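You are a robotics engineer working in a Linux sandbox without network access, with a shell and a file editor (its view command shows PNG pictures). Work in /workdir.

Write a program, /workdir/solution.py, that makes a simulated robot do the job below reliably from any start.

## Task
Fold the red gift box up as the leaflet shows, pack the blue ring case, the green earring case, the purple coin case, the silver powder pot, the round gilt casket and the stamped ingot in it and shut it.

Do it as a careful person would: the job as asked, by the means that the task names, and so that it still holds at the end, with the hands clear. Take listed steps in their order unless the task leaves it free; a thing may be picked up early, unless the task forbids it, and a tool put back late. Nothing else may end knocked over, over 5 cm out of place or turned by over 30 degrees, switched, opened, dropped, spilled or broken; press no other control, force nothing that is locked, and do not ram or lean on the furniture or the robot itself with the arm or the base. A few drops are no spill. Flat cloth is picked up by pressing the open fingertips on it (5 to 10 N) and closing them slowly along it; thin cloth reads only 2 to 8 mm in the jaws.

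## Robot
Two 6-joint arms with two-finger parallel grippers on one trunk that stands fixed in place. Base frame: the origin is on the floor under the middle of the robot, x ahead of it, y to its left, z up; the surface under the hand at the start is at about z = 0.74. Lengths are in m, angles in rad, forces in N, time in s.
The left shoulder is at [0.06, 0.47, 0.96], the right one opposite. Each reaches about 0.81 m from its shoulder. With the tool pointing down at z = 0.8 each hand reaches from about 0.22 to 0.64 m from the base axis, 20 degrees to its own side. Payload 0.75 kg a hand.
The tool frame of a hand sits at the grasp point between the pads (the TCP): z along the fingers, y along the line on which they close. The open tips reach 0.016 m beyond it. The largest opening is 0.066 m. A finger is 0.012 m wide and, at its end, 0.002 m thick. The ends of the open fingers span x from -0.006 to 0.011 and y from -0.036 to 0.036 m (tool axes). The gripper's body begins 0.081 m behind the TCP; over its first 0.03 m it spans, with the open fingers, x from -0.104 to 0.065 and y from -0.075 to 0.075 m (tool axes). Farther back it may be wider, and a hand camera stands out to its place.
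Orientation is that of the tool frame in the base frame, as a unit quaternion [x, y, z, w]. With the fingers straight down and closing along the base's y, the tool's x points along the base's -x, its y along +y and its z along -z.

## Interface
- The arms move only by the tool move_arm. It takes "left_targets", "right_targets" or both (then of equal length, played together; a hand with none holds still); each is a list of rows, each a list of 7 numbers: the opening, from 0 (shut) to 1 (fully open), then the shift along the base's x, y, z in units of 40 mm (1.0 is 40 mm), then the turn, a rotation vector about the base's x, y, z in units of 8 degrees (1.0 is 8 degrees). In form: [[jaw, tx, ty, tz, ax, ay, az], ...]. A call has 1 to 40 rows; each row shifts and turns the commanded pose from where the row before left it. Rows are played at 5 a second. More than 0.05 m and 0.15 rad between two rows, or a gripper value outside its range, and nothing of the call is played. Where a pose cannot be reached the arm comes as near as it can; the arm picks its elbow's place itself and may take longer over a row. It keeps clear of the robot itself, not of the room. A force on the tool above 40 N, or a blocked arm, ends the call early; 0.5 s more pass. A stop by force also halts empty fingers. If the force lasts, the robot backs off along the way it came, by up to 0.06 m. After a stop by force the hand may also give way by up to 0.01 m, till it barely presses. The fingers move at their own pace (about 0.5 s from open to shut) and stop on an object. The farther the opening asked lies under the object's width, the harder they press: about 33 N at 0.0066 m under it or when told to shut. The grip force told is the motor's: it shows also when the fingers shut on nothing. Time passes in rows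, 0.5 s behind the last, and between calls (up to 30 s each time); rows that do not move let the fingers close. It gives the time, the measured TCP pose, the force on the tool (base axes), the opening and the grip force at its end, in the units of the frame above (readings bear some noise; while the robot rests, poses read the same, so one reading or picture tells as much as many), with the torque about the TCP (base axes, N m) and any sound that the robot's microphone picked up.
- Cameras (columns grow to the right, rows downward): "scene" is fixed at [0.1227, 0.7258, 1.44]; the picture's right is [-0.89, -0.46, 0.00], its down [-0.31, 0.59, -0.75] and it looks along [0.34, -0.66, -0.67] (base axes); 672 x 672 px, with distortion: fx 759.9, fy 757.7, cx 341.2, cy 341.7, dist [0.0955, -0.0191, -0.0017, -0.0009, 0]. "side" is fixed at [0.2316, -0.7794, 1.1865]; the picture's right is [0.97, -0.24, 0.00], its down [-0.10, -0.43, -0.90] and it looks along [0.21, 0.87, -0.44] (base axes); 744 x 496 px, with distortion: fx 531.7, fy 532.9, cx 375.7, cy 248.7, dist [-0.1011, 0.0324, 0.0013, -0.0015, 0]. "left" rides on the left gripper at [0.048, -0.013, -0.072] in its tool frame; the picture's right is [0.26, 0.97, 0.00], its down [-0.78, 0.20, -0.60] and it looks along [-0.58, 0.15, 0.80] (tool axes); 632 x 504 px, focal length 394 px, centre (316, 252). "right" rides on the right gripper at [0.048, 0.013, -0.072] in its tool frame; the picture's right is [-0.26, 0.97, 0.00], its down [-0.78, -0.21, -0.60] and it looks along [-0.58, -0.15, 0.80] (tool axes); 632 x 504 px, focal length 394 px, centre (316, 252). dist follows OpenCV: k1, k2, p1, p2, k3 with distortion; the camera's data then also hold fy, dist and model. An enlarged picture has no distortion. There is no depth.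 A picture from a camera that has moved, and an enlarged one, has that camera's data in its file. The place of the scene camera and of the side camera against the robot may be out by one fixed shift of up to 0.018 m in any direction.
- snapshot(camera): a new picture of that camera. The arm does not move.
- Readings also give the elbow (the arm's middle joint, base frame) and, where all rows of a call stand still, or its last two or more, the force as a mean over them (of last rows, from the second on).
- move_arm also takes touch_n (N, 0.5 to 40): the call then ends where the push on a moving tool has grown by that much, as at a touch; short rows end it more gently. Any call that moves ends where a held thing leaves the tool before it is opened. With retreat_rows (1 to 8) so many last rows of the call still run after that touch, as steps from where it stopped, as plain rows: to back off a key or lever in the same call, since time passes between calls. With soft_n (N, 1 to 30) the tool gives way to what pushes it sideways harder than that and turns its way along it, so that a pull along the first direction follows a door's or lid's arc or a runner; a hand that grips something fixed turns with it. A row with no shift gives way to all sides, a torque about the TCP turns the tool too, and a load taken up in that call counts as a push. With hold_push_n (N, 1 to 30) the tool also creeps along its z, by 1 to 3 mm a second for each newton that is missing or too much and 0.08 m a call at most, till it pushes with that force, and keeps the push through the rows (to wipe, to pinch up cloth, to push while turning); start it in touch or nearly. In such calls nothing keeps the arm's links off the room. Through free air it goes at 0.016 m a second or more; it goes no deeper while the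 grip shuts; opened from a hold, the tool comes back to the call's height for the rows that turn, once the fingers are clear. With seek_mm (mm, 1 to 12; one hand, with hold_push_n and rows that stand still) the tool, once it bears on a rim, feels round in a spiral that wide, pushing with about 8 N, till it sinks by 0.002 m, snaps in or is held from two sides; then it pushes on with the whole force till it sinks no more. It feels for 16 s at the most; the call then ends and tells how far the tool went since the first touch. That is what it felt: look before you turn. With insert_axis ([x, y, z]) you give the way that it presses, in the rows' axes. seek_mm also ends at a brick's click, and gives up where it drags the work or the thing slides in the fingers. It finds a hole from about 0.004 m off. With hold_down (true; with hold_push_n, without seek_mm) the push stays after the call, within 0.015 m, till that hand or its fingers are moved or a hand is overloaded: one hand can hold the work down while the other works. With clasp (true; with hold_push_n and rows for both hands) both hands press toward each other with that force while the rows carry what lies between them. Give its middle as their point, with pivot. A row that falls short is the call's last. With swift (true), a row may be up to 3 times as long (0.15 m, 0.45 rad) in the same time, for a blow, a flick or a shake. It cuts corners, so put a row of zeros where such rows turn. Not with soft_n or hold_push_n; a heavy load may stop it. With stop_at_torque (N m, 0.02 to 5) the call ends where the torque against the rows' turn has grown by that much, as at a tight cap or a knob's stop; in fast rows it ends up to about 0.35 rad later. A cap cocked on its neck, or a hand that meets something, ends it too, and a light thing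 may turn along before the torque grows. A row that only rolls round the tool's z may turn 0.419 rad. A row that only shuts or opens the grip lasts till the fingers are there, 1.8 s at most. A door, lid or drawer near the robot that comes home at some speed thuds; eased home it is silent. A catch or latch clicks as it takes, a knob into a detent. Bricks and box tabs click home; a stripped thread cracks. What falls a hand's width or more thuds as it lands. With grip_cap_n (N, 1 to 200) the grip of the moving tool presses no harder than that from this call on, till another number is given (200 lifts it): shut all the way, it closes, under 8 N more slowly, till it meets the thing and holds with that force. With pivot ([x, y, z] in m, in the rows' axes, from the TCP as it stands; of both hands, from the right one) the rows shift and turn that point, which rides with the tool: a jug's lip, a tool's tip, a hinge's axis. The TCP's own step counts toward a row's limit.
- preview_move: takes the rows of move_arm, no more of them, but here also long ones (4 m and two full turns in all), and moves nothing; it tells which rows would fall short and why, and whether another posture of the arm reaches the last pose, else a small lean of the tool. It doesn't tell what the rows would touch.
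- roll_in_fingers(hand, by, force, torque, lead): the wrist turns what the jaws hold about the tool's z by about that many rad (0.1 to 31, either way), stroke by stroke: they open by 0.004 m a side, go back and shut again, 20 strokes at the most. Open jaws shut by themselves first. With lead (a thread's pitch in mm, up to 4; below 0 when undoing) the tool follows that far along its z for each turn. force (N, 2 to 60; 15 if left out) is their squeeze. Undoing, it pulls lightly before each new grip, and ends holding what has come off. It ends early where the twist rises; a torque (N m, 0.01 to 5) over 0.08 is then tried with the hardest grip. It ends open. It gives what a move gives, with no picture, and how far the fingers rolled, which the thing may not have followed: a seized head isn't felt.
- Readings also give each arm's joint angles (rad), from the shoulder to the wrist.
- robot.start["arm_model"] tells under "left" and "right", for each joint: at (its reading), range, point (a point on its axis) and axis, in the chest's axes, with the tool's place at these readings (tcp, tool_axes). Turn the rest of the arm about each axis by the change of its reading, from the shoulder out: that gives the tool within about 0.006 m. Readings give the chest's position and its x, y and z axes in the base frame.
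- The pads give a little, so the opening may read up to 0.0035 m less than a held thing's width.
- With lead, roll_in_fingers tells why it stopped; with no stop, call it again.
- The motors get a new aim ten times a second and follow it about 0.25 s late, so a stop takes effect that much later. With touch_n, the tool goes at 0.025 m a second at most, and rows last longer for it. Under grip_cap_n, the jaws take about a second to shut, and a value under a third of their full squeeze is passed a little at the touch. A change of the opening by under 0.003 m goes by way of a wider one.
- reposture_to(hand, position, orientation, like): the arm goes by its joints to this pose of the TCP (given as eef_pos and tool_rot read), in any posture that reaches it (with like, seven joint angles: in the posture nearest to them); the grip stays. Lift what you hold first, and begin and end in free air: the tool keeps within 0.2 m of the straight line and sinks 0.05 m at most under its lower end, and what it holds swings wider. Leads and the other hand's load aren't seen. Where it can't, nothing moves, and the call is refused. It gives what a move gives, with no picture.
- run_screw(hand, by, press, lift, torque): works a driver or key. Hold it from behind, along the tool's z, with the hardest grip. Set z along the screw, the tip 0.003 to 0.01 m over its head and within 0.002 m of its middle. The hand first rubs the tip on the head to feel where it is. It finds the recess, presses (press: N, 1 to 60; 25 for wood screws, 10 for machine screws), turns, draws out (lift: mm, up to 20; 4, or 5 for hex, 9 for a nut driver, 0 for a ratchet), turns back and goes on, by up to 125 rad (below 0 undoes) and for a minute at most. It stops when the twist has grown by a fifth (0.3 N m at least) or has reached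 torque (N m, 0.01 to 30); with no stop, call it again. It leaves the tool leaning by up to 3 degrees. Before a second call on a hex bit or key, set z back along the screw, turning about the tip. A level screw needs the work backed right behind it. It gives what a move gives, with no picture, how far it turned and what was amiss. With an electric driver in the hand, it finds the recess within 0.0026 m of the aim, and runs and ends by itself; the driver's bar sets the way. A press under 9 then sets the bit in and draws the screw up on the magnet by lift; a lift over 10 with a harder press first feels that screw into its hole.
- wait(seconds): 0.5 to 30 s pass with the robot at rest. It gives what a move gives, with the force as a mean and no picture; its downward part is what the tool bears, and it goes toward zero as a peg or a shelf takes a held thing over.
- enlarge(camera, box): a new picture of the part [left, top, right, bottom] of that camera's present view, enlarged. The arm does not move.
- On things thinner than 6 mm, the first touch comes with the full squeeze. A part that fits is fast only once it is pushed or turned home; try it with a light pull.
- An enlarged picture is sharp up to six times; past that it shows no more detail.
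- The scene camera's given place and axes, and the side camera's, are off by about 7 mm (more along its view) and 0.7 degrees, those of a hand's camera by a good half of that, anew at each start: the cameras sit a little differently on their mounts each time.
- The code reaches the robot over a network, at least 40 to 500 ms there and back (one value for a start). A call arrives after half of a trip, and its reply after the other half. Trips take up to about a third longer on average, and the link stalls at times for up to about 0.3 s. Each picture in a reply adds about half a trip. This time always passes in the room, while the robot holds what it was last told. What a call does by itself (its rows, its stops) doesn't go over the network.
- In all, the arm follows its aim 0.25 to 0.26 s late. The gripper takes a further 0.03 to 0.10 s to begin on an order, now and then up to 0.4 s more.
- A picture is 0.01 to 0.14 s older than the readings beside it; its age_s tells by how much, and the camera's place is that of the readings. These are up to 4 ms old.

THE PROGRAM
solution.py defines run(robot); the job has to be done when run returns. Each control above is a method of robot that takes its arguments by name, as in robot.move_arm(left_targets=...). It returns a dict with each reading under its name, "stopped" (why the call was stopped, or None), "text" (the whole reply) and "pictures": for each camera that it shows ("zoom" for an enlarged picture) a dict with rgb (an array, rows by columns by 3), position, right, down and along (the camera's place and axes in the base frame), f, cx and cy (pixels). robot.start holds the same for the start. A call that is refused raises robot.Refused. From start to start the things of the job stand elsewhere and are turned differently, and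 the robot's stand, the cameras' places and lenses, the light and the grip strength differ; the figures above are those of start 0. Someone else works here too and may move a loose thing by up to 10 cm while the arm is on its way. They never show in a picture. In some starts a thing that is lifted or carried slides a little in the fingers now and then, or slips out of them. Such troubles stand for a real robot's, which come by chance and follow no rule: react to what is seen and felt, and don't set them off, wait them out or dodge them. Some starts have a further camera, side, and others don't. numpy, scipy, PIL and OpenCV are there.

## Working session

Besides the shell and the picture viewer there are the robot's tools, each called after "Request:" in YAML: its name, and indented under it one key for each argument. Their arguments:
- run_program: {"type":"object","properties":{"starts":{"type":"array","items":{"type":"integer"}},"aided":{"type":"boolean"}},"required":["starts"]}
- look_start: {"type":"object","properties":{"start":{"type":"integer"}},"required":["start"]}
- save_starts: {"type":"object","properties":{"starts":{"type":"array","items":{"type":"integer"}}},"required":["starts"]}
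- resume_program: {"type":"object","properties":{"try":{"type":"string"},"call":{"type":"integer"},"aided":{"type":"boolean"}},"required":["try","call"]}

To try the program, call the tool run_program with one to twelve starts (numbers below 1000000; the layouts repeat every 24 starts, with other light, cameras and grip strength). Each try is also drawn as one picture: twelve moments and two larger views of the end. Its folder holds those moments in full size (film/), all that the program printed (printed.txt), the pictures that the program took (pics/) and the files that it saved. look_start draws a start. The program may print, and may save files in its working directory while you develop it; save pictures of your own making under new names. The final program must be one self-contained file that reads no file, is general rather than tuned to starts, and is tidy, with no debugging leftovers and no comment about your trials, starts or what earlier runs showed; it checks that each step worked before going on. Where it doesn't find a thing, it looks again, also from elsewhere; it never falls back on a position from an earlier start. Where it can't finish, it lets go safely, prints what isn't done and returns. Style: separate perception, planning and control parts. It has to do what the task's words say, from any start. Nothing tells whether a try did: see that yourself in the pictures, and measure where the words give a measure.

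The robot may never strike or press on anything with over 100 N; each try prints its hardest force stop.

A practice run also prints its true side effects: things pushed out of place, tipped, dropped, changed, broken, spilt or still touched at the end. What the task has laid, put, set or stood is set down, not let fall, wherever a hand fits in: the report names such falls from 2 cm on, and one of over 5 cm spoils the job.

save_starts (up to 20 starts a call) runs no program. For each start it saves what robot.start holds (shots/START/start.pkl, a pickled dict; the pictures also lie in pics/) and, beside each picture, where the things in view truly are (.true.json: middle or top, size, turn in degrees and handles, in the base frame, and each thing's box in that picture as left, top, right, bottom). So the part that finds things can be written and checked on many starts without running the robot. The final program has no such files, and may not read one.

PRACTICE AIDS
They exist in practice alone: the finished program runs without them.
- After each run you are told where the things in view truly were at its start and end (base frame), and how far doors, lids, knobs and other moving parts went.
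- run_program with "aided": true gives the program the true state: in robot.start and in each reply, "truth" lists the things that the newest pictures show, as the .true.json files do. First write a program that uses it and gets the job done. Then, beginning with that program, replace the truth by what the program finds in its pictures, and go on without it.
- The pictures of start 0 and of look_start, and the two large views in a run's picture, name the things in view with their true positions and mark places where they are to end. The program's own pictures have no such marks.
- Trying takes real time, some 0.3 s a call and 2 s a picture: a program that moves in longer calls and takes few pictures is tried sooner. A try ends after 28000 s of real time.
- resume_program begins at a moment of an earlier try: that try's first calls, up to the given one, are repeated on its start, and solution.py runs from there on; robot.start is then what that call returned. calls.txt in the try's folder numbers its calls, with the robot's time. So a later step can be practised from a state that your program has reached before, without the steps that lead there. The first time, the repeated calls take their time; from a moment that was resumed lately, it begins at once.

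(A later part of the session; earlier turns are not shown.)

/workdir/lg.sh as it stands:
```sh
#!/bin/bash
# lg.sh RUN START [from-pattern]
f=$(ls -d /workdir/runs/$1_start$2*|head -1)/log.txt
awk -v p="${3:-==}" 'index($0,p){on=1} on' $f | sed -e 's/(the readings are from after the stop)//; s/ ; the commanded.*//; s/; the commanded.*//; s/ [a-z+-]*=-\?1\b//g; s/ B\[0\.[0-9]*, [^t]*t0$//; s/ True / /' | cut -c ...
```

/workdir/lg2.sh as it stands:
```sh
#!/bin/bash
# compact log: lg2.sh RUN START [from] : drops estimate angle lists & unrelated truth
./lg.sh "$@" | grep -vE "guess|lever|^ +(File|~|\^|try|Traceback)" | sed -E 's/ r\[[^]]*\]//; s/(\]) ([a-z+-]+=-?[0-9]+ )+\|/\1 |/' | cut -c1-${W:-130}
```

Request:
run_program:
  starts: [0,2,5,6,8,9,11,14,20,23]
  aided: true

```text
start 0: the program ran to its end; ended at 550 s after 249 calls; force stops 0; side effects: none; picture: runs/021_start0/film.png
truly, at the start (base frame, m): red gift box middle [0.438, -0.005, 0.741], turned 19.0 degrees; blue ring case middle [0.552, 0.461, 0.75], turned 47.0 degrees; red gift box inside top [0.438, -0.004, 0.743], turned 19.0 degrees; green earring case middle [0.59, 0.241, 0.749], turned -49.0 degrees; purple coin case middle [0.335, -0.35, 0.748], turned 166.0 degrees; silver powder pot middle [0.438, 0.351, 0.75], turned -133.0 degrees; round gilt casket middle [0.392, -0.256, 0.75], turned -58.0 degrees; stamped ingot middle [0.494, -0.247, 0.748], turned -142.0 degrees; red gift box left front ear middle [0.356, -0.134, 0.741], turned to -0.0 degrees (shut 90.0, open 0.0); red gift box left side middle [0.325, -0.044, 0.741], turned to 0.0 degrees (shut 90.0, open 0.0); red gift box left lid wing middle [0.275, 0.132, 0.741], turned to 0.0 degrees (shut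 90.0, open 0.0); red gift box lid middle [0.38, 0.165, 0.741], turned to -0.0 degrees (shut 90.0, open 0.0); red gift box left back ear middle [0.295, 0.043, 0.741], turned to 0.0 degrees (shut 90.0, open 0.0); red gift box back wall middle [0.408, 0.082, 0.741], turned to -0.0 degrees (shut 90.0, open 0.0); red gift box lid flap middle [0.353, 0.244, 0.741], turned to 0.0 degrees (shut 90.0, open 0.0); red gift box front wall middle [0.469, -0.093, 0.741], turned to -0.0 degrees (shut 90.0, open 0.0)
truly, at the end (base frame, m): red gift box middle [0.412, -0.053, 0.741], turned 1.0 degrees; blue ring case middle [0.552, 0.461, 0.75], turned 47.0 degrees; red gift box inside top [0.412, -0.051, 0.743], turned 1.0 degrees; green earring case middle [0.59, 0.241, 0.749], turned -49.0 degrees; purple coin case middle [0.335, -0.35, 0.748], turned 166.0 degrees; silver powder pot middle [0.439, 0.366, 0.75], turned -134.0 degrees; round gilt casket middle [0.391, -0.262, 0.75], turned -57.0 degrees; stamped ingot middle [0.495, -0.249, 0.748], turned -145.0 degrees; red gift box inner wall middle [0.413, -0.159, 0.804], turned to 40.5 degrees (shut 90.0, open 0.0); red gift box lid flap middle [0.407, 0.21, 0.742], turned to 0.2 degrees (shut 90.0, open 0.0); red gift box wall top middle [0.413, -0.157, 0.779], turned to 1.4 degrees (shut 90.0, open 0.0); red gift box left front ear middle [0.343, -0.12, 0.767], turned to 89.1 degrees (shut 90.0, open 0.0); red gift box front wall middle [0.413, -0.138, 0.759], turned to 47.2 degrees (shut 90.0, open 0.0); red gift box left lid wing middle [0.299, 0.128, 0.742], turned to 0.2 degrees (shut 90.0, open 0.0); red gift box lid middle [0.409, 0.127, 0.742], turned to -0.3 degrees (shut 90.0, open 0.0); red gift box right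 front ear middle [0.482, -0.118, 0.767], turned to 89.2 degrees (shut 90.0, open 0.0)
truly, parts that move: red gift box left front ear turns from 90 (shut) to 0 (open) degrees: -0 at the start, -35.5 to 156.9 on the way, 89.1 at the end; red gift box left side turns from 90 (shut) to 0 (open) degrees: 0 at the start, 0 to 148.4 on the way, 85.4 at the end; red gift box left lid wing turns from 90 (shut) to 0 (open) degrees: 0 at the start, 0 to 0.2 on the way, 0.2 at the end; red gift box lid turns from 90 (shut) to 0 (open) degrees: -0 at the start, -0.4 to 2.3 on the way, -0.3 at the end; red gift box left back ear turns from 90 (shut) to 0 (open) degrees: 0 at the start, -35.4 to 156.3 on the way, 87.7 at the end; red gift box back wall turns from 90 (shut) to 0 (open) degrees: -0 at the start, -2.2 to 1.1 on the way, 0.2 at the end; red gift box lid flap turns from 90 (shut) to 0 (open) degrees: 0 at the start, 0 to 0.2 on the way, 0.2 at the end; red gift box front wall turns from 90 (shut) to 0 (open) degrees: -0 at the start, -3.9 to 86.1 on the way, 47.2 at the end

start 2: the program ran to its end; ended at 438 s after 218 calls; force stops 0; side effects: none; picture: runs/021_start2/film.png
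truly, at the start (base frame, m): red gift box middle [0.425, 0.047, 0.741], turned -24.0 degrees; blue ring case middle [0.467, 0.39, 0.75], turned -166.0 degrees; red gift box inside top [0.426, 0.049, 0.743], turned -24.0 degrees; green earring case middle [0.371, 0.373, 0.749], turned 4.0 degrees; purple coin case middle [0.479, -0.193, 0.748], turned -29.0 degrees; silver powder pot middle [0.451, 0.467, 0.75], turned -173.0 degrees; round gilt casket middle [0.547, -0.199, 0.75], turned -59.0 degrees; stamped ingot middle [0.36, -0.398, 0.748], turned -117.0 degrees; red gift box left front ear middle [0.277, 0.01, 0.741], turned to -0.0 degrees (shut 90.0, open 0.0); red gift box inner wall middle [0.365, -0.086, 0.741], turned to 0.0 degrees (shut 90.0, open 0.0); red gift box wall top middle [0.376, -0.062, 0.741], turned to -0.0 degrees (shut 90.0, open 0.0); red gift box front wall middle [0.387, -0.037, 0.741], turned to -0.0 degrees (shut 90.0, open 0.0); red gift box left side middle [0.316, 0.097, 0.741], turned to 0.0 degrees (shut 90.0, open 0.0); red gift box right front ear middle [0.495, -0.089, 0.741], turned to -0.0 degrees (shut 90.0, open 0.0); red gift box left back ear middle [0.354, 0.181, 0.741], turned to 0.0 degrees (shut 90.0, open 0.0); red gift box right side middle [0.534, -0.003, 0.741], turned to 0.0 degrees (shut 90.0, open 0.0)
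truly, at the end (base frame, m): red gift box middle [0.407, -0.04, 0.741], turned -1.0 degrees; blue ring case middle [0.467, 0.39, 0.75], turned -166.0 degrees; red gift box inside top [0.407, -0.039, 0.743], turned -1.0 degrees; green earring case middle [0.371, 0.373, 0.749], turned 4.0 degrees; purple coin case middle [0.493, -0.247, 0.748], turned 8.0 degrees; silver powder pot middle [0.451, 0.467, 0.75], turned -173.0 degrees; round gilt casket middle [0.547, -0.199, 0.75], turned -59.0 degrees; stamped ingot middle [0.36, -0.398, 0.748], turned -117.0 degrees; red gift box lid flap middle [0.41, 0.223, 0.742], turned to 0.3 degrees (shut 90.0, open 0.0); red gift box inner wall middle [0.406, -0.144, 0.804], turned to 19.2 degrees (shut 90.0, open 0.0); red gift box wall top middle [0.406, -0.144, 0.778], turned to 26.5 degrees (shut 90.0, open 0.0); red gift box left lid wing middle [0.3, 0.144, 0.742], turned to 0.3 degrees (shut 90.0, open 0.0); red gift box front wall middle [0.406, -0.126, 0.758], turned to 44.9 degrees (shut 90.0, open 0.0); wooden cloth tray middle [0.455, -0.555, 0.75], turned 0.0 degrees; red gift box left front ear middle [0.338, -0.106, 0.767], turned to 88.9 degrees (shut 90.0, open 0.0); red gift box lid middle [0.409, 0.14, 0.742], turned to -0.0 degrees (shut 90.0, open 0.0)
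truly, parts that move: red gift box left front ear turns from 90 (shut) to 0 (open) degrees: -0 at the start, -33.5 to 156.6 on the way, 88.9 at the end; red gift box inner wall turns from 90 (shut) to 0 (open) degrees: 0 at the start, 0 to 44.1 on the way, 19.2 at the end; red gift box wall top turns from 90 (shut) to 0 (open) degrees: -0 at the start, -0.2 to 73.5 on the way, 26.5 at the end; red gift box front wall turns from 90 (shut) to 0 (open) degrees: -0 at the start, -1 to 82.5 on the way, 44.9 at the end; red gift box left side turns from 90 (shut) to 0 (open) degrees: 0 at the start, 0 to 150 on the way, 86.8 at the end; red gift box right front ear turns from 90 (shut) to 0 (open) degrees: -0 at the start, -27.8 to 155.4 on the way, 88.7 at the end; red gift box left back ear turns from 90 (shut) to 0 (open) degrees: 0 at the start, -34.1 to 155.6 on the way, 88.6 at the end; red gift box right side turns from 90 (shut) to 0 (open) degrees: 0 at the start, 0 to 148.3 on the way, 85.5 at the end

start 5: the program ran to its end; ended at 446 s after 214 calls; force stops 1, the hardest at 40 N; side effects: none; picture: runs/021_start5/film.png
truly, at the start (base frame, m): red gift box middle [0.456, -0.042, 0.741], turned 3.0 degrees; blue ring case middle [0.622, 0.405, 0.75], turned 167.0 degrees; red gift box inside top [0.456, -0.041, 0.743], turned 3.0 degrees; green earring case middle [0.334, 0.342, 0.749], turned 64.0 degrees; purple coin case middle [0.418, -0.273, 0.748], turned 38.0 degrees; silver powder pot middle [0.409, 0.334, 0.75], turned -176.0 degrees; round gilt casket middle [0.585, -0.263, 0.75], turned -178.0 degrees; stamped ingot middle [0.425, -0.357, 0.748], turned -3.0 degrees; red gift box left front ear middle [0.341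, -0.143, 0.741], turned to -0.0 degrees (shut 90.0, open 0.0); red gift box left side middle [0.336, -0.049, 0.741], turned to 0.0 degrees (shut 90.0, open 0.0); red gift box lid middle [0.446, 0.138, 0.741], turned to -0.0 degrees (shut 90.0, open 0.0); red gift box left lid wing middle [0.337, 0.135, 0.741], turned to 0.0 degrees (shut 90.0, open 0.0); red gift box lid flap middle [0.442, 0.221, 0.741], turned to 0.0 degrees (shut 90.0, open 0.0); red gift box back wall middle [0.451, 0.05, 0.741], turned to -0.0 degrees (shut 90.0, open 0.0); red gift box front wall middle [0.461, -0.135, 0.741], turned to -0.0 degrees (shut 90.0, open 0.0); red gift box left back ear middle [0.331, 0.043, 0.741], turned to 0.0 degrees (shut 90.0, open 0.0)
truly, at the end (base frame, m): red gift box middle [0.406, -0.058, 0.741], turned 1.0 degrees; blue ring case middle [0.622, 0.405, 0.75], turned 167.0 degrees; red gift box inside top [0.406, -0.057, 0.743], turned 1.0 degrees; green earring case middle [0.319, 0.362, 0.749], turned 42.0 degrees; purple coin case middle [0.423, -0.25, 0.748], turned 37.0 degrees; silver powder pot middle [0.405, 0.358, 0.75], turned 166.0 degrees; round gilt casket middle [0.585, -0.263, 0.75], turned -178.0 degrees; stamped ingot middle [0.425, -0.357, 0.748], turned -3.0 degrees; red gift box inner wall middle [0.408, -0.164, 0.804], turned to 25.9 degrees (shut 90.0, open 0.0); red gift box lid flap middle [0.402, 0.205, 0.742], turned to 0.3 degrees (shut 90.0, open 0.0); red gift box wall top middle [0.408, -0.162, 0.778], turned to 17.7 degrees (shut 90.0, open 0.0); red gift box left front ear middle [0.339, -0.126, 0.767], turned to 89.1 degrees (shut 90.0, open 0.0); red gift box front wall middle [0.408, -0.144, 0.758], turned to 45.7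 degrees (shut 90.0, open 0.0); red gift box left lid wing middle [0.293, 0.123, 0.742], turned to 0.3 degrees (shut 90.0, open 0.0); red gift box lid middle [0.403, 0.122, 0.742], turned to -0.0 degrees (shut 90.0, open 0.0); red gift box right front ear middle [0.477, -0.124, 0.767], turned to 88.5 degrees (shut 90.0, open 0.0)
truly, parts that move: red gift box left front ear turns from 90 (shut) to 0 (open) degrees: -0 at the start, -41.1 to 156.3 on the way, 89.1 at the end; red gift box left side turns from 90 (shut) to 0 (open) degrees: 0 at the start, 0 to 152.2 on the way, 86.9 at the end; red gift box lid turns from 90 (shut) to 0 (open) degrees: -0 at the start, -0.2 to 1 on the way, -0 at the end; red gift box left lid wing turns from 90 (shut) to 0 (open) degrees: 0 at the start, 0 to 0.4 on the way, 0.3 at the end; red gift box lid flap turns from 90 (shut) to 0 (open) degrees: 0 at the start, 0 to 0.4 on the way, 0.3 at the end; red gift box back wall turns from 90 (shut) to 0 (open) degrees: -0 at the start, -0.6 to 1.5 on the way, 0 at the end; red gift box front wall turns from 90 (shut) to 0 (open) degrees: -0 at the start, -0.5 to 84.7 on the way, 45.7 at the end; red gift box left back ear turns from 90 (shut) to 0 (open) degrees: 0 at the start, -41.6 to 154 on the way, 88 at the end

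start 6: the program ran to its end; ended at 503 s after 226 calls; force stops 4, the hardest at 47 N; side effects: none; picture: runs/021_start6/film.png
truly, at the start (base frame, m): red gift box middle [0.455, -0.005, 0.741], turned 2.0 degrees; blue ring case middle [0.34, 0.334, 0.75], turned -166.0 degrees; red gift box inside top [0.455, -0.003, 0.743], turned 2.0 degrees; green earring case middle [0.563, 0.363, 0.749], turned -60.0 degrees; purple coin case middle [0.408, -0.257, 0.748], turned 154.0 degrees; silver powder pot middle [0.446, 0.339, 0.75], turned -56.0 degrees; round gilt casket middle [0.56, -0.212, 0.75], turned -21.0 degrees; stamped ingot middle [0.506, -0.301, 0.748], turned 147.0 degrees; red gift box lid flap middle [0.444, 0.258, 0.741], turned to 0.0 degrees (shut 90.0, open 0.0); red gift box left front ear middle [0.339, -0.104, 0.741], turned to -0.0 degrees (shut 90.0, open 0.0); red gift box lid middle [0.447, 0.175, 0.741], turned to -0.0 degrees (shut 90.0, open 0.0); red gift box left side middle [0.335, -0.01, 0.741], turned to 0.0 degrees (shut 90.0, open 0.0); red gift box left lid wing middle [0.338, 0.174, 0.741], turned to 0.0 degrees (shut 90.0, open 0.0); red gift box wall top middle [0.46, -0.124, 0.741], turned to -0.0 degrees (shut 90.0, open 0.0); red gift box front wall middle [0.458, -0.098, 0.741], turned to -0.0 degrees (shut 90.0, open 0.0); red gift box inner wall middle [0.461, -0.151, 0.741], turned to -0.0 degrees (shut 90.0, open 0.0)
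truly, at the end (base frame, m): red gift box middle [0.412, -0.039, 0.741], turned 3.0 degrees; blue ring case middle [0.332, 0.364, 0.75], turned -179.0 degrees; red gift box inside top [0.412, -0.038, 0.743], turned 3.0 degrees; green earring case middle [0.563, 0.363, 0.749], turned -60.0 degrees; purple coin case middle [0.43, -0.226, 0.748], turned 152.0 degrees; silver powder pot middle [0.442, 0.366, 0.75], turned -78.0 degrees; round gilt casket middle [0.56, -0.212, 0.75], turned -21.0 degrees; stamped ingot middle [0.506, -0.301, 0.748], turned 147.0 degrees; red gift box lid flap middle [0.398, 0.224, 0.742], turned to 0.2 degrees (shut 90.0, open 0.0); red gift box wall top middle [0.417, -0.138, 0.782], turned to 28.8 degrees (shut 90.0, open 0.0); red gift box inner wall middle [0.416, -0.118, 0.797], turned to 69.9 degrees (shut 90.0, open 0.0); red gift box left lid wing middle [0.293, 0.138, 0.742], turned to 0.2 degrees (shut 90.0, open 0.0); red gift box lid middle [0.403, 0.141, 0.742], turned to -0.3 degrees (shut 90.0, open 0.0); red gift box left front ear middle [0.348, -0.109, 0.766], turned to 88.6 degrees (shut 90.0, open 0.0); red gift box front wall middle [0.417, -0.123, 0.76], turned to 51.8 degrees (shut 90.0, open 0.0); wooden cloth tray middle [0.455, -0.605, 0.75], turned 0.0 degrees
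truly, parts that move: red gift box lid flap turns from 90 (shut) to 0 (open) degrees: 0 at the start, 0 to 0.2 on the way, 0.2 at the end; red gift box left front ear turns from 90 (shut) to 0 (open) degrees: -0 at the start, -49.4 to 156.9 on the way, 88.6 at the end; red gift box lid turns from 90 (shut) to 0 (open) degrees: -0 at the start, -0.4 to 1.7 on the way, -0.3 at the end; red gift box left side turns from 90 (shut) to 0 (open) degrees: 0 at the start, 0 to 154.5 on the way, 87.8 at the end; red gift box left lid wing turns from 90 (shut) to 0 (open) degrees: 0 at the start, 0 to 0.3 on the way, 0.2 at the end; red gift box wall top turns from 90 (shut) to 0 (open) degrees: -0 at the start, -0.3 to 59.6 on the way, 28.8 at the end; red gift box front wall turns from 90 (shut) to 0 (open) degrees: -0 at the start, -3.1 to 91.1 on the way, 51.8 at the end; red gift box inner wall turns from 90 (shut) to 0 (open) degrees: -0 at the start, -0 to 122.8 on the way, 69.9 at the end

start 8: the program ran to its end; ended at 226 s after 109 calls; force stops 0; side effects: gift box inner is still touched; picture: runs/021_start8/film.png
truly, at the start (base frame, m): red gift box middle [0.455, 0.085, 0.741], turned 25.0 degrees; blue ring case middle [0.509, 0.388, 0.75], turned 87.0 degrees; red gift box inside top [0.455, 0.086, 0.743], turned 25.0 degrees; green earring case middle [0.402, 0.513, 0.749], turned 126.0 degrees; purple coin case middle [0.525, -0.331, 0.748], turned 17.0 degrees; silver powder pot middle [0.634, 0.44, 0.75], turned -158.0 degrees; round gilt casket middle [0.432, -0.143, 0.75], turned -45.0 degrees; stamped ingot middle [0.528, -0.183, 0.748], turned -16.0 degrees; red gift box left front ear middle [0.387, -0.052, 0.741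], turned to -0.0 degrees (shut 90.0, open 0.0); red gift box left side middle [0.346, 0.034, 0.741], turned to 0.0 degrees (shut 90.0, open 0.0); red gift box front wall middle [0.495, 0.001, 0.741], turned to -0.0 degrees (shut 90.0, open 0.0); red gift box wall top middle [0.506, -0.024, 0.741], turned to -0.0 degrees (shut 90.0, open 0.0); red gift box left back ear middle [0.308, 0.118, 0.741], turned to 0.0 degrees (shut 90.0, open 0.0); red gift box inner wall middle [0.517, -0.048, 0.741], turned to -0.0 degrees (shut 90.0, open 0.0); red gift box right lid wing middle [0.477, 0.297, 0.741], turned to 0.0 degrees (shut 90.0, open 0.0); red gift box back wall middle [0.416, 0.169, 0.741], turned to -0.0 degrees (shut 90.0, open 0.0)
truly, at the end (base frame, m): red gift box middle [0.393, 0.06, 0.742], turned 1.0 degrees; blue ring case middle [0.509, 0.388, 0.75], turned 87.0 degrees; red gift box inside top [0.393, 0.062, 0.743], turned 1.0 degrees; green earring case middle [0.402, 0.513, 0.749], turned 126.0 degrees; purple coin case middle [0.525, -0.331, 0.748], turned 17.0 degrees; silver powder pot middle [0.634, 0.44, 0.75], turned -158.0 degrees; round gilt casket middle [0.433, -0.146, 0.75], turned -47.0 degrees; stamped ingot middle [0.528, -0.183, 0.748], turned -16.0 degrees; red gift box inner wall middle [0.396, -0.086, 0.741], turned to 0.0 degrees (shut 90.0, open 0.0); red gift box wall top middle [0.396, -0.06, 0.741], turned to 0.0 degrees (shut 90.0, open 0.0); red gift box front wall middle [0.395, -0.033, 0.741], turned to -0.0 degrees (shut 90.0, open 0.0); red gift box right front ear middle [0.499, -0.032, 0.765], turned to -13.7 degrees (shut 90.0, open 0.0); red gift box left front ear middle [0.284, -0.033, 0.765], turned to -30.3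 degrees (shut 90.0, open 0.0); red gift box right side middle [0.49, 0.062, 0.765], turned to 88.0 degrees (shut 90.0, open 0.0); red gift box left side middle [0.297, 0.058, 0.765], turned to 90.6 degrees (shut 90.0, open 0.0); red gift box lid flap middle [0.388, 0.323, 0.742], turned to 0.1 degrees (shut 90.0, open 0.0)
truly, parts that move: red gift box left front ear turns from 90 (shut) to 0 (open) degrees: -0 at the start, -63.6 to 0.1 on the way, -30.3 at the end; red gift box left side turns from 90 (shut) to 0 (open) degrees: 0 at the start, 0 to 156.3 on the way, 90.6 at the end; red gift box front wall turns from 90 (shut) to 0 (open) degrees: -0 at the start, -0 to 0.7 on the way, -0 at the end; red gift box wall top turns from 90 (shut) to 0 (open) degrees: -0 at the start, -0 to 0.3 on the way, 0 at the end; red gift box left back ear turns from 90 (shut) to 0 (open) degrees: 0 at the start, -63.5 to 0.7 on the way, -30.4 at the end; red gift box inner wall turns from 90 (shut) to 0 (open) degrees: -0 at the start, -0 to -0 on the way, 0 at the end; red gift box right lid wing turns from 90 (shut) to 0 (open) degrees: 0 at the start, 0 to 0.2 on the way, 0.2 at the end; red gift box back wall turns from 90 (shut) to 0 (open) degrees: -0 at the start, -0.1 to 0.5 on the way, 0 at the end

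start 9: the program ran to its end; ended at 536 s after 229 calls; force stops 0; side effects: none; picture: runs/021_start9/film.png
truly, at the start (base frame, m): red gift box middle [0.419, -0.042, 0.741], turned 7.0 degrees; blue ring case middle [0.664, 0.365, 0.75], turned -158.0 degrees; red gift box inside top [0.419, -0.04, 0.743], turned 7.0 degrees; green earring case middle [0.483, 0.416, 0.749], turned 84.0 degrees; purple coin case middle [0.399, -0.418, 0.748], turned 163.0 degrees; silver powder pot middle [0.416, 0.374, 0.75], turned -161.0 degrees; round gilt casket middle [0.571, -0.289, 0.75], turned -100.0 degrees; stamped ingot middle [0.46, -0.252, 0.748], turned 50.0 degrees; red gift box left front ear middle [0.311, -0.15, 0.741], turned to -0.0 degrees (shut 90.0, open 0.0); red gift box left lid wing middle [0.289, 0.127, 0.741], turned to 0.0 degrees (shut 90.0, open 0.0); red gift box lid middle [0.398, 0.137, 0.741], turned to -0.0 degrees (shut 90.0, open 0.0); red gift box left side middle [0.3, -0.056, 0.741], turned to 0.0 degrees (shut 90.0, open 0.0); red gift box left back ear middle [0.289, 0.036, 0.741], turned to 0.0 degrees (shut 90.0, open 0.0); red gift box front wall middle [0.43, -0.134, 0.741], turned to -0.0 degrees (shut 90.0, open 0.0); red gift box wall top middle [0.433, -0.161, 0.741], turned to -0.0 degrees (shut 90.0, open 0.0); red gift box back wall middle [0.408, 0.05, 0.741], turned to -0.0 degrees (shut 90.0, open 0.0)
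truly, at the end (base frame, m): red gift box middle [0.405, -0.048, 0.742], turned 1.0 degrees; blue ring case middle [0.664, 0.365, 0.75], turned -158.0 degrees; red gift box inside top [0.405, -0.046, 0.743], turned 1.0 degrees; green earring case middle [0.483, 0.416, 0.749], turned 84.0 degrees; purple coin case middle [0.399, -0.418, 0.748], turned 163.0 degrees; silver powder pot middle [0.416, 0.374, 0.75], turned -161.0 degrees; round gilt casket middle [0.571, -0.289, 0.75], turned -100.0 degrees; stamped ingot middle [0.461, -0.254, 0.748], turned 48.0 degrees; red gift box inner wall middle [0.408, -0.153, 0.804], turned to 42.9 degrees (shut 90.0, open 0.0); red gift box lid flap middle [0.399, 0.216, 0.742], turned to 0.2 degrees (shut 90.0, open 0.0); red gift box wall top middle [0.408, -0.151, 0.778], turned to 1.6 degrees (shut 90.0, open 0.0); red gift box left front ear middle [0.338, -0.115, 0.767], turned to 89.0 degrees (shut 90.0, open 0.0); red gift box front wall middle [0.407, -0.133, 0.759], turned to 46.8 degrees (shut 90.0, open 0.0); red gift box left lid wing middle [0.291, 0.133, 0.742], turned to 0.2 degrees (shut 90.0, open 0.0); red gift box lid middle [0.401, 0.133, 0.742], turned to -0.1 degrees (shut 90.0, open 0.0); red gift box right front ear middle [0.476, -0.112, 0.767], turned to 89.2 degrees (shut 90.0, open 0.0)
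truly, parts that move: red gift box left front ear turns from 90 (shut) to 0 (open) degrees: -0 at the start, -33.1 to 156.6 on the way, 89 at the end; red gift box left lid wing turns from 90 (shut) to 0 (open) degrees: 0 at the start, 0 to 0.3 on the way, 0.2 at the end; red gift box lid turns from 90 (shut) to 0 (open) degrees: -0 at the start, -0.3 to 1.3 on the way, -0.1 at the end; red gift box left side turns from 90 (shut) to 0 (open) degrees: 0 at the start, 0 to 149.9 on the way, 86.5 at the end; red gift box left back ear turns from 90 (shut) to 0 (open) degrees: 0 at the start, -33.6 to 155.8 on the way, 89 at the end; red gift box front wall turns from 90 (shut) to 0 (open) degrees: -0 at the start, -2.1 to 84.8 on the way, 46.8 at the end; red gift box wall top turns from 90 (shut) to 0 (open) degrees: -0 at the start, -2.7 to 13.4 on the way, 1.6 at the end; red gift box back wall turns from 90 (shut) to 0 (open) degrees: -0 at the start, -0.7 to 0.7 on the way, 0.1 at the end

start 11: the program ran to its end; ended at 484 s after 239 calls; force stops 12, the hardest at 51 N; side effects: none; picture: runs/021_start11/film.png
truly, at the start (base frame, m): red gift box middle [0.479, 0.035, 0.741], turned 2.0 degrees; blue ring case middle [0.543, 0.421, 0.75], turned 42.0 degrees; red gift box inside top [0.478, 0.037, 0.743], turned 2.0 degrees; green earring case middle [0.443, 0.375, 0.749], turned 57.0 degrees; purple coin case middle [0.382, -0.201, 0.748], turned -13.0 degrees; silver powder pot middle [0.368, 0.362, 0.75], turned 140.0 degrees; round gilt casket middle [0.684, -0.359, 0.75], turned 21.0 degrees; stamped ingot middle [0.461, -0.312, 0.748], turned 165.0 degrees; red gift box left lid wing middle [0.364, 0.215, 0.741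], turned to 0.0 degrees (shut 90.0, open 0.0); red gift box left back ear middle [0.356, 0.124, 0.741], turned to 0.0 degrees (shut 90.0, open 0.0); red gift box lid middle [0.474, 0.215, 0.741], turned to -0.0 degrees (shut 90.0, open 0.0); red gift box back wall middle [0.476, 0.128, 0.741], turned to -0.0 degrees (shut 90.0, open 0.0); red gift box left side middle [0.358, 0.032, 0.741], turned to 0.0 degrees (shut 90.0, open 0.0); red gift box lid flap middle [0.471, 0.298, 0.741], turned to 0.0 degrees (shut 90.0, open 0.0); red gift box left front ear middle [0.361, -0.063, 0.741], turned to -0.0 degrees (shut 90.0, open 0.0); red gift box right lid wing middle [0.583, 0.221, 0.741], turned to 0.0 degrees (shut 90.0, open 0.0)
truly, at the end (base frame, m): red gift box middle [0.402, -0.05, 0.742], turned 2.0 degrees; blue ring case middle [0.543, 0.421, 0.75], turned 42.0 degrees; red gift box inside top [0.402, -0.048, 0.743], turned 2.0 degrees; green earring case middle [0.443, 0.375, 0.749], turned 57.0 degrees; purple coin case middle [0.42, -0.238, 0.748], turned 2.0 degrees; silver powder pot middle [0.367, 0.363, 0.75], turned 138.0 degrees; round gilt casket middle [0.684, -0.359, 0.75], turned 21.0 degrees; stamped ingot middle [0.461, -0.312, 0.748], turned 165.0 degrees; red gift box lid flap middle [0.393, 0.213, 0.742], turned to 0.2 degrees (shut 90.0, open 0.0); red gift box inner wall middle [0.407, -0.196, 0.742], turned to 0.0 degrees (shut 90.0, open 0.0); red gift box wall top middle [0.406, -0.17, 0.742], turned to -0.0 degrees (shut 90.0, open 0.0); red gift box left front ear middle [0.336, -0.118, 0.766], turned to 89.5 degrees (shut 90.0, open 0.0); red gift box front wall middle [0.405, -0.143, 0.742], turned to 0.1 degrees (shut 90.0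, open 0.0); red gift box left lid wing middle [0.286, 0.129, 0.742], turned to 0.2 degrees (shut 90.0, open 0.0); red gift box lid middle [0.396, 0.13, 0.742], turned to -0.3 degrees (shut 90.0, open 0.0); red gift box right front ear middle [0.473, -0.115, 0.767], turned to 87.7 degrees (shut 90.0, open 0.0)
truly, parts that move: red gift box left lid wing turns from 90 (shut) to 0 (open) degrees: 0 at the start, 0 to 0.2 on the way, 0.2 at the end; red gift box left back ear turns from 90 (shut) to 0 (open) degrees: 0 at the start, -35.2 to 156.4 on the way, 87.7 at the end; red gift box lid turns from 90 (shut) to 0 (open) degrees: -0 at the start, -0.5 to 1.5 on the way, -0.3 at the end; red gift box back wall turns from 90 (shut) to 0 (open) degrees: -0 at the start, -0.7 to 0.5 on the way, 0.2 at the end; red gift box left side turns from 90 (shut) to 0 (open) degrees: 0 at the start, 0 to 150.4 on the way, 87.1 at the end; red gift box lid flap turns from 90 (shut) to 0 (open) degrees: 0 at the start, 0 to 0.3 on the way, 0.2 at the end; red gift box left front ear turns from 90 (shut) to 0 (open) degrees: -0 at the start, -34.7 to 157.1 on the way, 89.5 at the end; red gift box right lid wing turns from 90 (shut) to 0 (open) degrees: 0 at the start, 0 to 0.3 on the way, 0.3 at the end

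start 14: the program ran to its end; ended at 437 s after 224 calls; force stops 1, the hardest at 40 N; side effects: gift studs on the floor; picture: runs/021_start14/film.png
truly, at the start (base frame, m): red gift box middle [0.454, -0.03, 0.741], turned -10.0 degrees; blue ring case middle [0.497, 0.305, 0.75], turned 22.0 degrees; red gift box inside top [0.454, -0.028, 0.743], turned -10.0 degrees; green earring case middle [0.351, 0.311, 0.749], turned 17.0 degrees; purple coin case middle [0.348, -0.316, 0.748], turned 33.0 degrees; silver powder pot middle [0.464, 0.44, 0.75], turned -9.0 degrees; round gilt casket middle [0.504, -0.465, 0.75], turned 118.0 degrees; stamped ingot middle [0.451, -0.264, 0.748], turned -18.0 degrees; red gift box left front ear middle [0.319, -0.102, 0.741], turned to -0.0 degrees (shut 90.0, open 0.0); red gift box front wall middle [0.438, -0.121, 0.741], turned to -0.0 degrees (shut 90.0, open 0.0); red gift box wall top middle [0.433, -0.147, 0.741], turned to -0.0 degrees (shut 90.0, open 0.0); red gift box left side middle [0.336, -0.008, 0.741], turned to 0.0 degrees (shut 90.0, open 0.0); red gift box inner wall middle [0.428, -0.173, 0.741], turned to -0.0 degrees (shut 90.0, open 0.0); red gift box left back ear middle [0.352, 0.082, 0.741], turned to 0.0 degrees (shut 90.0, open 0.0); red gift box left lid wing middle [0.379, 0.17, 0.741], turned to 0.0 degrees (shut 90.0, open 0.0); red gift box back wall middle [0.471, 0.062, 0.741], turned to -0.0 degrees (shut 90.0, open 0.0)
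truly, at the end (base frame, m): red gift box middle [0.414, -0.062, 0.741], turned 1.0 degrees; blue ring case middle [0.493, 0.357, 0.75], turned -10.0 degrees; red gift box inside top [0.414, -0.06, 0.743], turned 1.0 degrees; green earring case middle [0.65, 0.073, 0.009], turned -129.0 degrees; purple coin case middle [0.348, -0.316, 0.748], turned 33.0 degrees; silver powder pot middle [0.464, 0.44, 0.75], turned -9.0 degrees; round gilt casket middle [0.504, -0.465, 0.75], turned 118.0 degrees; stamped ingot middle [0.452, -0.263, 0.748], turned -19.0 degrees; red gift box inner wall middle [0.415, -0.167, 0.805], turned to 18.2 degrees (shut 90.0, open 0.0); red gift box wall top middle [0.415, -0.165, 0.779], turned to 23.9 degrees (shut 90.0, open 0.0); red gift box lid flap middle [0.411, 0.201, 0.742], turned to 0.2 degrees (shut 90.0, open 0.0); red gift box left front ear middle [0.342, -0.129, 0.77], turned to 88.7 degrees (shut 90.0, open 0.0); red gift box front wall middle [0.414, -0.148, 0.759], turned to 46.4 degrees (shut 90.0, open 0.0); red gift box left lid wing middle [0.302, 0.12, 0.742], turned to 0.3 degrees (shut 90.0, open 0.0); red gift box lid middle [0.412, 0.118, 0.742], turned to -0.3 degrees (shut 90.0, open 0.0); red gift box right front ear middle [0.483, -0.128, 0.767], turned to 88.9 degrees (shut 90.0, open 0.0)
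truly, parts that move: red gift box left front ear turns from 90 (shut) to 0 (open) degrees: -0 at the start, -6.2 to 157 on the way, 88.7 at the end; red gift box front wall turns from 90 (shut) to 0 (open) degrees: -0 at the start, -1.3 to 85.4 on the way, 46.4 at the end; red gift box wall top turns from 90 (shut) to 0 (open) degrees: -0 at the start, -0.3 to 74.9 on the way, 23.9 at the end; red gift box left side turns from 90 (shut) to 0 (open) degrees: 0 at the start, 0 to 137.5 on the way, 79.5 at the end; red gift box inner wall turns from 90 (shut) to 0 (open) degrees: -0 at the start, -0 to 42.6 on the way, 18.2 at the end; red gift box left back ear turns from 90 (shut) to 0 (open) degrees: 0 at the start, -6.2 to 155.6 on the way, 87.5 at the end; red gift box left lid wing turns from 90 (shut) to 0 (open) degrees: 0 at the start, 0 to 0.3 on the way, 0.3 at the end; red gift box back wall turns from 90 (shut) to 0 (open) degrees: -0 at the start, -1.7 to 2 on the way, 0.2 at the end

start 20: the program ran to its end; ended at 557 s after 238 calls; force stops 0; side effects: none; picture: runs/021_start20/film.png
truly, at the start (base frame, m): red gift box middle [0.45, -0.073, 0.741], turned -2.0 degrees; blue ring case middle [0.611, 0.303, 0.75], turned 32.0 degrees; red gift box inside top [0.45, -0.072, 0.743], turned -2.0 degrees; green earring case middle [0.445, 0.317, 0.749], turned -61.0 degrees; purple coin case middle [0.368, -0.409, 0.748], turned 10.0 degrees; silver powder pot middle [0.395, 0.393, 0.75], turned -15.0 degrees; round gilt casket middle [0.665, -0.326, 0.75], turned -113.0 degrees; stamped ingot middle [0.497, -0.338, 0.748], turned -84.0 degrees; red gift box left lid wing middle [0.348, 0.114, 0.741], turned to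 0.0 degrees (shut 90.0, open 0.0); red gift box left back ear middle [0.334, 0.024, 0.741], turned to 0.0 degrees (shut 90.0, open 0.0); red gift box lid middle [0.458, 0.107, 0.741], turned to -0.0 degrees (shut 90.0, open 0.0); red gift box lid flap middle [0.461, 0.19, 0.741], turned to 0.0 degrees (shut 90.0, open 0.0); red gift box left front ear middle [0.327, -0.163, 0.741], turned to -0.0 degrees (shut 90.0, open 0.0); red gift box back wall middle [0.454, 0.019, 0.741], turned to -0.0 degrees (shut 90.0, open 0.0); red gift box wall top middle [0.446, -0.193, 0.741], turned to -0.0 degrees (shut 90.0, open 0.0); red gift box inner wall middle [0.445, -0.219, 0.741], turned to -0.0 degrees (shut 90.0, open 0.0)
truly, at the end (base frame, m): red gift box middle [0.41, -0.06, 0.741], turned 1.0 degrees; blue ring case middle [0.611, 0.303, 0.75], turned 32.0 degrees; red gift box inside top [0.41, -0.059, 0.743], turned 1.0 degrees; green earring case middle [0.441, 0.37, 0.749], turned -90.0 degrees; purple coin case middle [0.368, -0.409, 0.748], turned 10.0 degrees; silver powder pot middle [0.395, 0.393, 0.75], turned -15.0 degrees; round gilt casket middle [0.665, -0.326, 0.75], turned -113.0 degrees; stamped ingot middle [0.497, -0.338, 0.748], turned -84.0 degrees; red gift box inner wall middle [0.413, -0.164, 0.805], turned to 23.1 degrees (shut 90.0, open 0.0); red gift box lid flap middle [0.404, 0.203, 0.742], turned to 0.2 degrees (shut 90.0, open 0.0); red gift box wall top middle [0.413, -0.163, 0.779], turned to 20.9 degrees (shut 90.0, open 0.0); red gift box left front ear middle [0.344, -0.128, 0.766], turned to 89.7 degrees (shut 90.0, open 0.0); red gift box front wall middle [0.412, -0.146, 0.759], turned to 46.7 degrees (shut 90.0, open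 0.0); red gift box left lid wing middle [0.296, 0.12, 0.742], turned to 0.2 degrees (shut 90.0, open 0.0); red gift box lid middle [0.406, 0.12, 0.742], turned to -0.3 degrees (shut 90.0, open 0.0); red gift box right front ear middle [0.481, -0.125, 0.767], turned to 89.2 degrees (shut 90.0, open 0.0)
truly, parts that move: red gift box left lid wing turns from 90 (shut) to 0 (open) degrees: 0 at the start, 0 to 0.3 on the way, 0.2 at the end; red gift box left back ear turns from 90 (shut) to 0 (open) degrees: 0 at the start, -48 to 156.2 on the way, 88.8 at the end; red gift box lid turns from 90 (shut) to 0 (open) degrees: -0 at the start, -0.4 to 0.6 on the way, -0.3 at the end; red gift box lid flap turns from 90 (shut) to 0 (open) degrees: 0 at the start, 0 to 0.3 on the way, 0.2 at the end; red gift box left front ear turns from 90 (shut) to 0 (open) degrees: -0 at the start, -48 to 156.4 on the way, 89.7 at the end; red gift box back wall turns from 90 (shut) to 0 (open) degrees: -0 at the start, -0.6 to 0.9 on the way, 0.3 at the end; red gift box wall top turns from 90 (shut) to 0 (open) degrees: -0 at the start, -0.3 to 54 on the way, 20.9 at the end; red gift box inner wall turns from 90 (shut) to 0 (open) degrees: -0 at the start, -0.1 to 60.5 on the way, 23.1 at the end

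start 23: the program ran to its end; ended at 143 s after 72 calls; force stops 0; side effects: none; picture: runs/021_start23/film.png
truly, at the start (base frame, m): red gift box middle [0.439, 0.069, 0.741], turned -11.0 degrees; blue ring case middle [0.373, 0.423, 0.75], turned 161.0 degrees; red gift box inside top [0.44, 0.071, 0.743], turned -11.0 degrees; green earring case middle [0.693, 0.321, 0.749], turned 20.0 degrees; purple coin case middle [0.443, -0.265, 0.748], turned -1.0 degrees; silver powder pot middle [0.558, 0.432, 0.75], turned -118.0 degrees; round gilt casket middle [0.519, -0.262, 0.75], turned -26.0 degrees; stamped ingot middle [0.338, -0.191, 0.748], turned -96.0 degrees; red gift box left back ear middle [0.338, 0.182, 0.741], turned to 0.0 degrees (shut 90.0, open 0.0); red gift box left front ear middle [0.304, -0.002, 0.741], turned to -0.0 degrees (shut 90.0, open 0.0); red gift box inner wall middle [0.413, -0.074, 0.741], turned to -0.0 degrees (shut 90.0, open 0.0); red gift box wall top middle [0.417, -0.049, 0.741], turned to -0.0 degrees (shut 90.0, open 0.0); red gift box left lid wing middle [0.365, 0.269, 0.741], turned to 0.0 degrees (shut 90.0, open 0.0); red gift box front wall middle [0.422, -0.022, 0.741], turned to -0.0 degrees (shut 90.0, open 0.0); red gift box back wall middle [0.456, 0.16, 0.741], turned to -0.0 degrees (shut 90.0, open 0.0); red gift box lid middle [0.473, 0.246, 0.741], turned to -0.0 degrees (shut 90.0, open 0.0)
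truly, at the end (base frame, m): red gift box middle [0.477, 0.054, 0.741], turned -2.0 degrees; blue ring case middle [0.373, 0.423, 0.75], turned 161.0 degrees; red gift box inside top [0.477, 0.056, 0.743], turned -2.0 degrees; green earring case middle [0.693, 0.321, 0.749], turned 20.0 degrees; purple coin case middle [0.443, -0.265, 0.748], turned -1.0 degrees; silver powder pot middle [0.558, 0.432, 0.75], turned -118.0 degrees; round gilt casket middle [0.519, -0.262, 0.75], turned -26.0 degrees; stamped ingot middle [0.338, -0.191, 0.748], turned -96.0 degrees; red gift box lid flap middle [0.489, 0.318, 0.742], turned to 0.2 degrees (shut 90.0, open 0.0); red gift box left lid wing middle [0.376, 0.242, 0.742], turned to 0.7 degrees (shut 90.0, open 0.0); red gift box lid middle [0.485, 0.235, 0.742], turned to -0.0 degrees (shut 90.0, open 0.0); red gift box left back ear middle [0.363, 0.152, 0.751], turned to 0.3 degrees (shut 90.0, open 0.0); red gift box right lid wing middle [0.595, 0.233, 0.742], turned to 0.2 degrees (shut 90.0, open 0.0); red gift box back wall middle [0.481, 0.147, 0.742], turned to 0.0 degrees (shut 90.0, open 0.0); wooden cloth tray middle [0.455, -0.605, 0.75], turned 0.0 degrees; red gift box right back ear middle [0.601, 0.141, 0.742], turned to 0.1 degrees (shut 90.0, open 0.0)
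truly, parts that move: red gift box left back ear turns from 90 (shut) to 0 (open) degrees: 0 at the start, -1.3 to 0.3 on the way, 0.3 at the end; red gift box left front ear turns from 90 (shut) to 0 (open) degrees: -0 at the start, -1.3 to 0.1 on the way, 0 at the end; red gift box inner wall turns from 90 (shut) to 0 (open) degrees: -0 at the start, -0 to -0 on the way, -0 at the end; red gift box wall top turns from 90 (shut) to 0 (open) degrees: -0 at the start, -0 to 0.3 on the way, 0 at the end; red gift box left lid wing turns from 90 (shut) to 0 (open) degrees: 0 at the start, 0 to 0.7 on the way, 0.7 at the end; red gift box front wall turns from 90 (shut) to 0 (open) degrees: -0 at the start, -0 to 0.7 on the way, 0.7 at the end; red gift box back wall turns from 90 (shut) to 0 (open) degrees: -0 at the start, -0.1 to 0.3 on the way, 0 at the end; red gift box lid turns from 90 (shut) to 0 (open) degrees: -0 at the start, -0.2 to 0.1 on the way, -0 at the end
```

```bash
cd /workdir; for s in 0 2 5 14; do echo "--- $s"; W=125 ./lg2.sh 021 $s "== bend" | sed -E 's/ (side|fear|bear|wing|flap|lid|back)[+-]?=-?[0-9]+//g' | head -19; done; grep -h "^edge" runs/021_*/log.txt | cut -c1-120; tail -3 runs/021_start8/log.txt | cut -c1-200;  tail -3 runs/021_start23/log.txt | cut -c1-200
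```

```text
--- 0
== bend 0 108
#209 look r (79, 92, 1.2)  B[0.4105 -0.0545 0.5] | inner=24
#211 under r e[0.5 -2.7 1.6] F[-5 -3 4] o30.0 g0 | inner=24
#212 plough r e[0.5 -6.6 -3.3] F[-0 -1 -10] o30.5 g1 | inner=39 top=8 front=25
#213 astride r e[7.4 -14.6 -0.7] F[-6 -10 5] o18.1 g3 | inner=34 top=7 front=23
#215 clamp r e[8.5 -15.9 -1.5] F[-9 -11 6] o1.9 g33 | inner=21 front=33
#216 bend0 r e[8.5 -11.0 2.1] F[-5 -8 3] o2.0 g33 | inner=35 top=6 front=31
#217 bend1 r e[8.8 -8.5 4.2] F[-5 -8 4] o2.0 g34 | inner=55 top=12 front=23
#218 bend2 r e[8.8 -7.1 6.8] F[-6 -9 5] o2.0 g33 | inner=79 top=12 front=17
#219 bend3 r e[8.6 -7.1 7.3] F[-6 -9 6] o2.0 g33 | inner=90 top=12 front=12
#221 dwell r e[8.6 -7.1 7.1] F[-5 -10 5] o2.0 g33 | inner=91 top=11 front=12
#222 off r e[0.3 -4.3 -0.3] F[1 2 -6] o66.0 g0 | inner=50 top=2
#223 look r (63, 71, 0.1)  B[0.4110 -0.0550 0.6] | inner=50 top=2
== loose 0
#226 roll3 r e[2.0 -2.9 0.8] F[-6 -5 4] o66.1 g0 | top=2 front=14 inner=50
#227 roll5 r e[0.5 -8.5 -7.4] F[1 -3 -10] o66.1 g1 | inner=50 top=2 front=34 B[0.41, -0.0
#228 roll7 r e[5.9 -8.9 -2.8] F[-8 -12 4] o66.1 g0 | inner=50 top=2 front=74
#229 roll8 r e[5.7 -18.2 -6.5] F[-3 -1 1] o50.6 g0 | top=2 front=45 inner=50
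   TEXT stopped in row 5 (right hand): the held thing left the tool
--- 2
== bend 0 122
#175 look r (100, 106, 0.2)  B[0.4034 -0.0518 -0.1] | inner=15
#177 under r e[1.3 -2.1 0.5] F[-7 -3 4] o30.4 g0 | inner=16 top=2
#178 plough r e[0.9 -5.3 -4.3] F[-0 -2 -7] o30.7 g1 | inner=28 top=10 front=26 B[0
#179 astride r e[6.1 -9.1 -1.8] F[-7 -8 4] o18.8 g2 | inner=21 top=6 front=28
#181 clamp r e[7.4 -9.0 -2.6] F[-5 -9 3] o2.2 g24 | inner=16 top=4 front=36
#182 bend0 r e[7.4 -4.3 2.3] F[-6 -7 2] o2.1 g24 | inner=26 top=10 front=36
#183 bend1 r e[7.5 -3.5 4.1] F[-7 -9 6] o2.2 g24 | inner=41 top=22 front=27
#184 bend2 r e[7.6 -2.6 5.1] F[-7 -10 6] o2.2 g24 | inner=43 top=48 front=16
#185 bend3 r e[7.6 -1.4 6.8] F[-7 -10 7] o2.2 g24 | inner=44 top=73 front=11
#187 dwell r e[7.5 -1.3 6.7] F[-6 -11 7] o2.2 g24 | inner=44 top=74 front=11
#188 off r e[0.8 -0.3 -1.2] F[-0 1 -6] o66.0 g0 | inner=23 top=39
#189 look r (63, 67, 0.3)  B[0.4023 -0.0506 0.1] | inner=23 top=39
== loose 0
#192 roll3 r e[0.5 -1.9 -0.4] F[-7 -5 5] o66.0 g0 | inner=23 top=39 front=12
#193 roll5 r e[0.4 -7.5 -7.7] F[-1 -3 -9] o66.0 g0 | inner=23 top=39 front=36
#194 roll7 r e[4.3 -9.2 -1.5] F[-8 -10 4] o66.0 g0 | inner=23 top=39 front=72
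#195 roll8 r e[4.8 -15.1 -8.4] F[-3 -1 0] o50.0 g0 | top=38 front=46 inner=22
   TEXT stopped in row 5 (right hand): the held thing left the tool
--- 5
== bend 0 108
#174 look r (87, 100, 3.2)  B[0.4057 -0.0596 0.7] | inner=16
#176 under r e[7.3 -2.4 5.1] F[-5 -5 10] o29.5 g0 | inner=18 top=4 front=2
#177 plough r e[2.2 -4.7 -3.5] F[1 -3 -8] o30.3 g1 | inner=29 top=11 front=27 B[0.405, -0
#178 astride r e[6.8 -9.6 -2.6] F[-7 -10 5] o18.3 g2 | inner=20 top=7 front=27
#180 clamp r e[7.7 -10.4 -2.5] F[-3 -9 6] o1.9 g31 | inner=15 top=5 front=35
#181 bend0 r e[8.1 -6.7 1.4] F[-6 -9 3] o1.9 g31 | inner=28 top=10 front=34
#182 bend1 r e[8.5 -5.2 3.7] F[-6 -9 5] o1.9 g31 | inner=45 top=18 front=26
#183 bend2 r e[8.3 -4.5 4.9] F[-7 -10 5] o1.9 g31 | inner=57 top=35 front=15
#184 bend3 r e[8.2 -4.3 5.3] F[-5 -11 6] o1.9 g31 | inner=58 top=46 front=9
#186 dwell r e[8.3 -4.3 5.2] F[-5 -9 7] o1.9 g31 | inner=59 top=46 front=9
#187 off r e[-0.2 1.0 0.1] F[0 -0 -6] o65.8 g0 | inner=31 top=23
#188 look r (83, 88, 1.1)  B[0.4070 -0.0595 0.8] | inner=31 top=23
== loose 0
#191 roll3 r e[-0.6 0.8 -0.8] F[-6 -5 4] o65.8 g0 | front=12 top=23 inner=31
#192 roll5 r e[0.1 -6.4 -6.8] F[-1 -3 -9] o65.9 g0 | inner=31 top=23 front=34 B[0.405, -0
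#193 roll7 r e[4.8 -9.5 -3.7] F[-7 -10 5] o65.9 g1 | inner=31 top=23 front=69
#194 roll8 r e[7.0 -15.7 -5.1] F[0 -0 -3] o53.5 g0 | top=22 inner=31 front=45
   TEXT stopped in row 5 (right hand): the held thing left the tool
--- 14
== bend 0 122
#180 look r (96, 102, 1.9)  B[0.4081 -0.0583 0.5] | inner=16
#182 under r e[1.7 -0.6 -1.7] F[-6 -4 5] o30.1 g0 | inner=17 top=2
#183 plough r e[0.3 -3.3 -2.6] F[-3 -2 -7] o30.3 g2 | inner=29 top=9 front=33
#184 astride r e[7.6 -10.4 -1.8] F[-8 -9 4] o18.2 g1 | inner=20 top=6 front=30
#186 clamp r e[8.5 -11.2 -2.4] F[-8 -12 6] o2.3 g30 | inner=15 top=4 front=37
#187 bend0 r e[8.5 -6.9 2.3] F[-6 -8 3] o2.3 g30 | inner=26 top=11 front=37
#188 bend1 r e[8.7 -6.5 3.9] F[-7 -9 5] o2.3 g30 | inner=41 top=23 front=27
#189 bend2 r e[8.8 -5.7 5.0] F[-7 -10 6] o2.3 g30 | inner=43 top=51 front=16
#190 bend3 r e[8.6 -4.3 7.5] F[-4 -10 7] o2.3 g30 | inner=43 top=74 front=12
#192 dwell r e[8.4 -4.4 7.5] F[-6 -10 7] o2.3 g30 | inner=43 top=75 front=12
#193 off r e[-0.0 -0.6 0.2] F[-0 0 -5] o66.2 g0 | inner=21 top=40
#194 look r (69, 78, 0.5)  B[0.4080 -0.0605 0.4] | inner=21 top=40
== loose 0
#197 roll3 r e[1.1 -1.3 -0.2] F[-6 -3 4] o66.2 g0 | inner=21 top=40 front=12
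#198 roll5 r e[0.9 -7.1 -6.4] F[-1 -3 -9] o66.2 g0 | inner=21 top=40 front=37 B[0.411, -0
#199 roll7 r e[6.0 -11.3 -3.4] F[-9 -11 4] o66.2 g0 | inner=21 top=40 front=69
#200 roll8 r e[6.7 -15.4 -6.7] F[0 1 -1] o50.2 g1 | top=40 inner=21 front=47 B[0.413, -0.
   TEXT stopped in row 5 (right hand): the held thing left the tool
edge (np.float32(155.67581), np.float64(0.28500000000000003), np.float64(0.004), np.float32(9.774572))
edge (np.float32(140.8644), np.float64(0.29300000000000004), np.float64(-0.004), np.float32(4.316833))
edge (np.float32(137.45328), np.float64(0.28200000000000003), np.float64(-0.004), np.float32(8.823667))
edge (np.float32(170.01602), np.float64(0.281), np.float64(0.0), np.float32(6.6128035))
edge (np.float32(227.28905), np.float64(0.3360000000000001), np.float64(0.004), np.float32(6.242529))
edge (np.float32(189.1368), np.float64(0.28600000000000003), np.float64(-0.012), np.float32(6.6553125))
edge (np.float32(166.50179), np.float64(0.28600000000000003), np.float64(-0.004), np.float32(6.945356))
edge (np.float32(175.1311), np.float64(0.28600000000000003), np.float64(-0.008), np.float32(6.0314426))
edge (np.float32(136.8666), np.float64(0.28400000000000003), np.float64(-0.004), np.float32(5.121612))
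edge (np.float32(203.09073), np.float64(0.28600000000000003), np.float64(0.004), np.float32(4.7609463))
                    ^^^^^^^^^^^^^^^^^^^^^^^^^^^^^^^^
<run_path>.Failed: ear out of reach

    raise Failed(f'no hand reaches the {name}')
<run_path>.Failed: no hand reaches the side+
```

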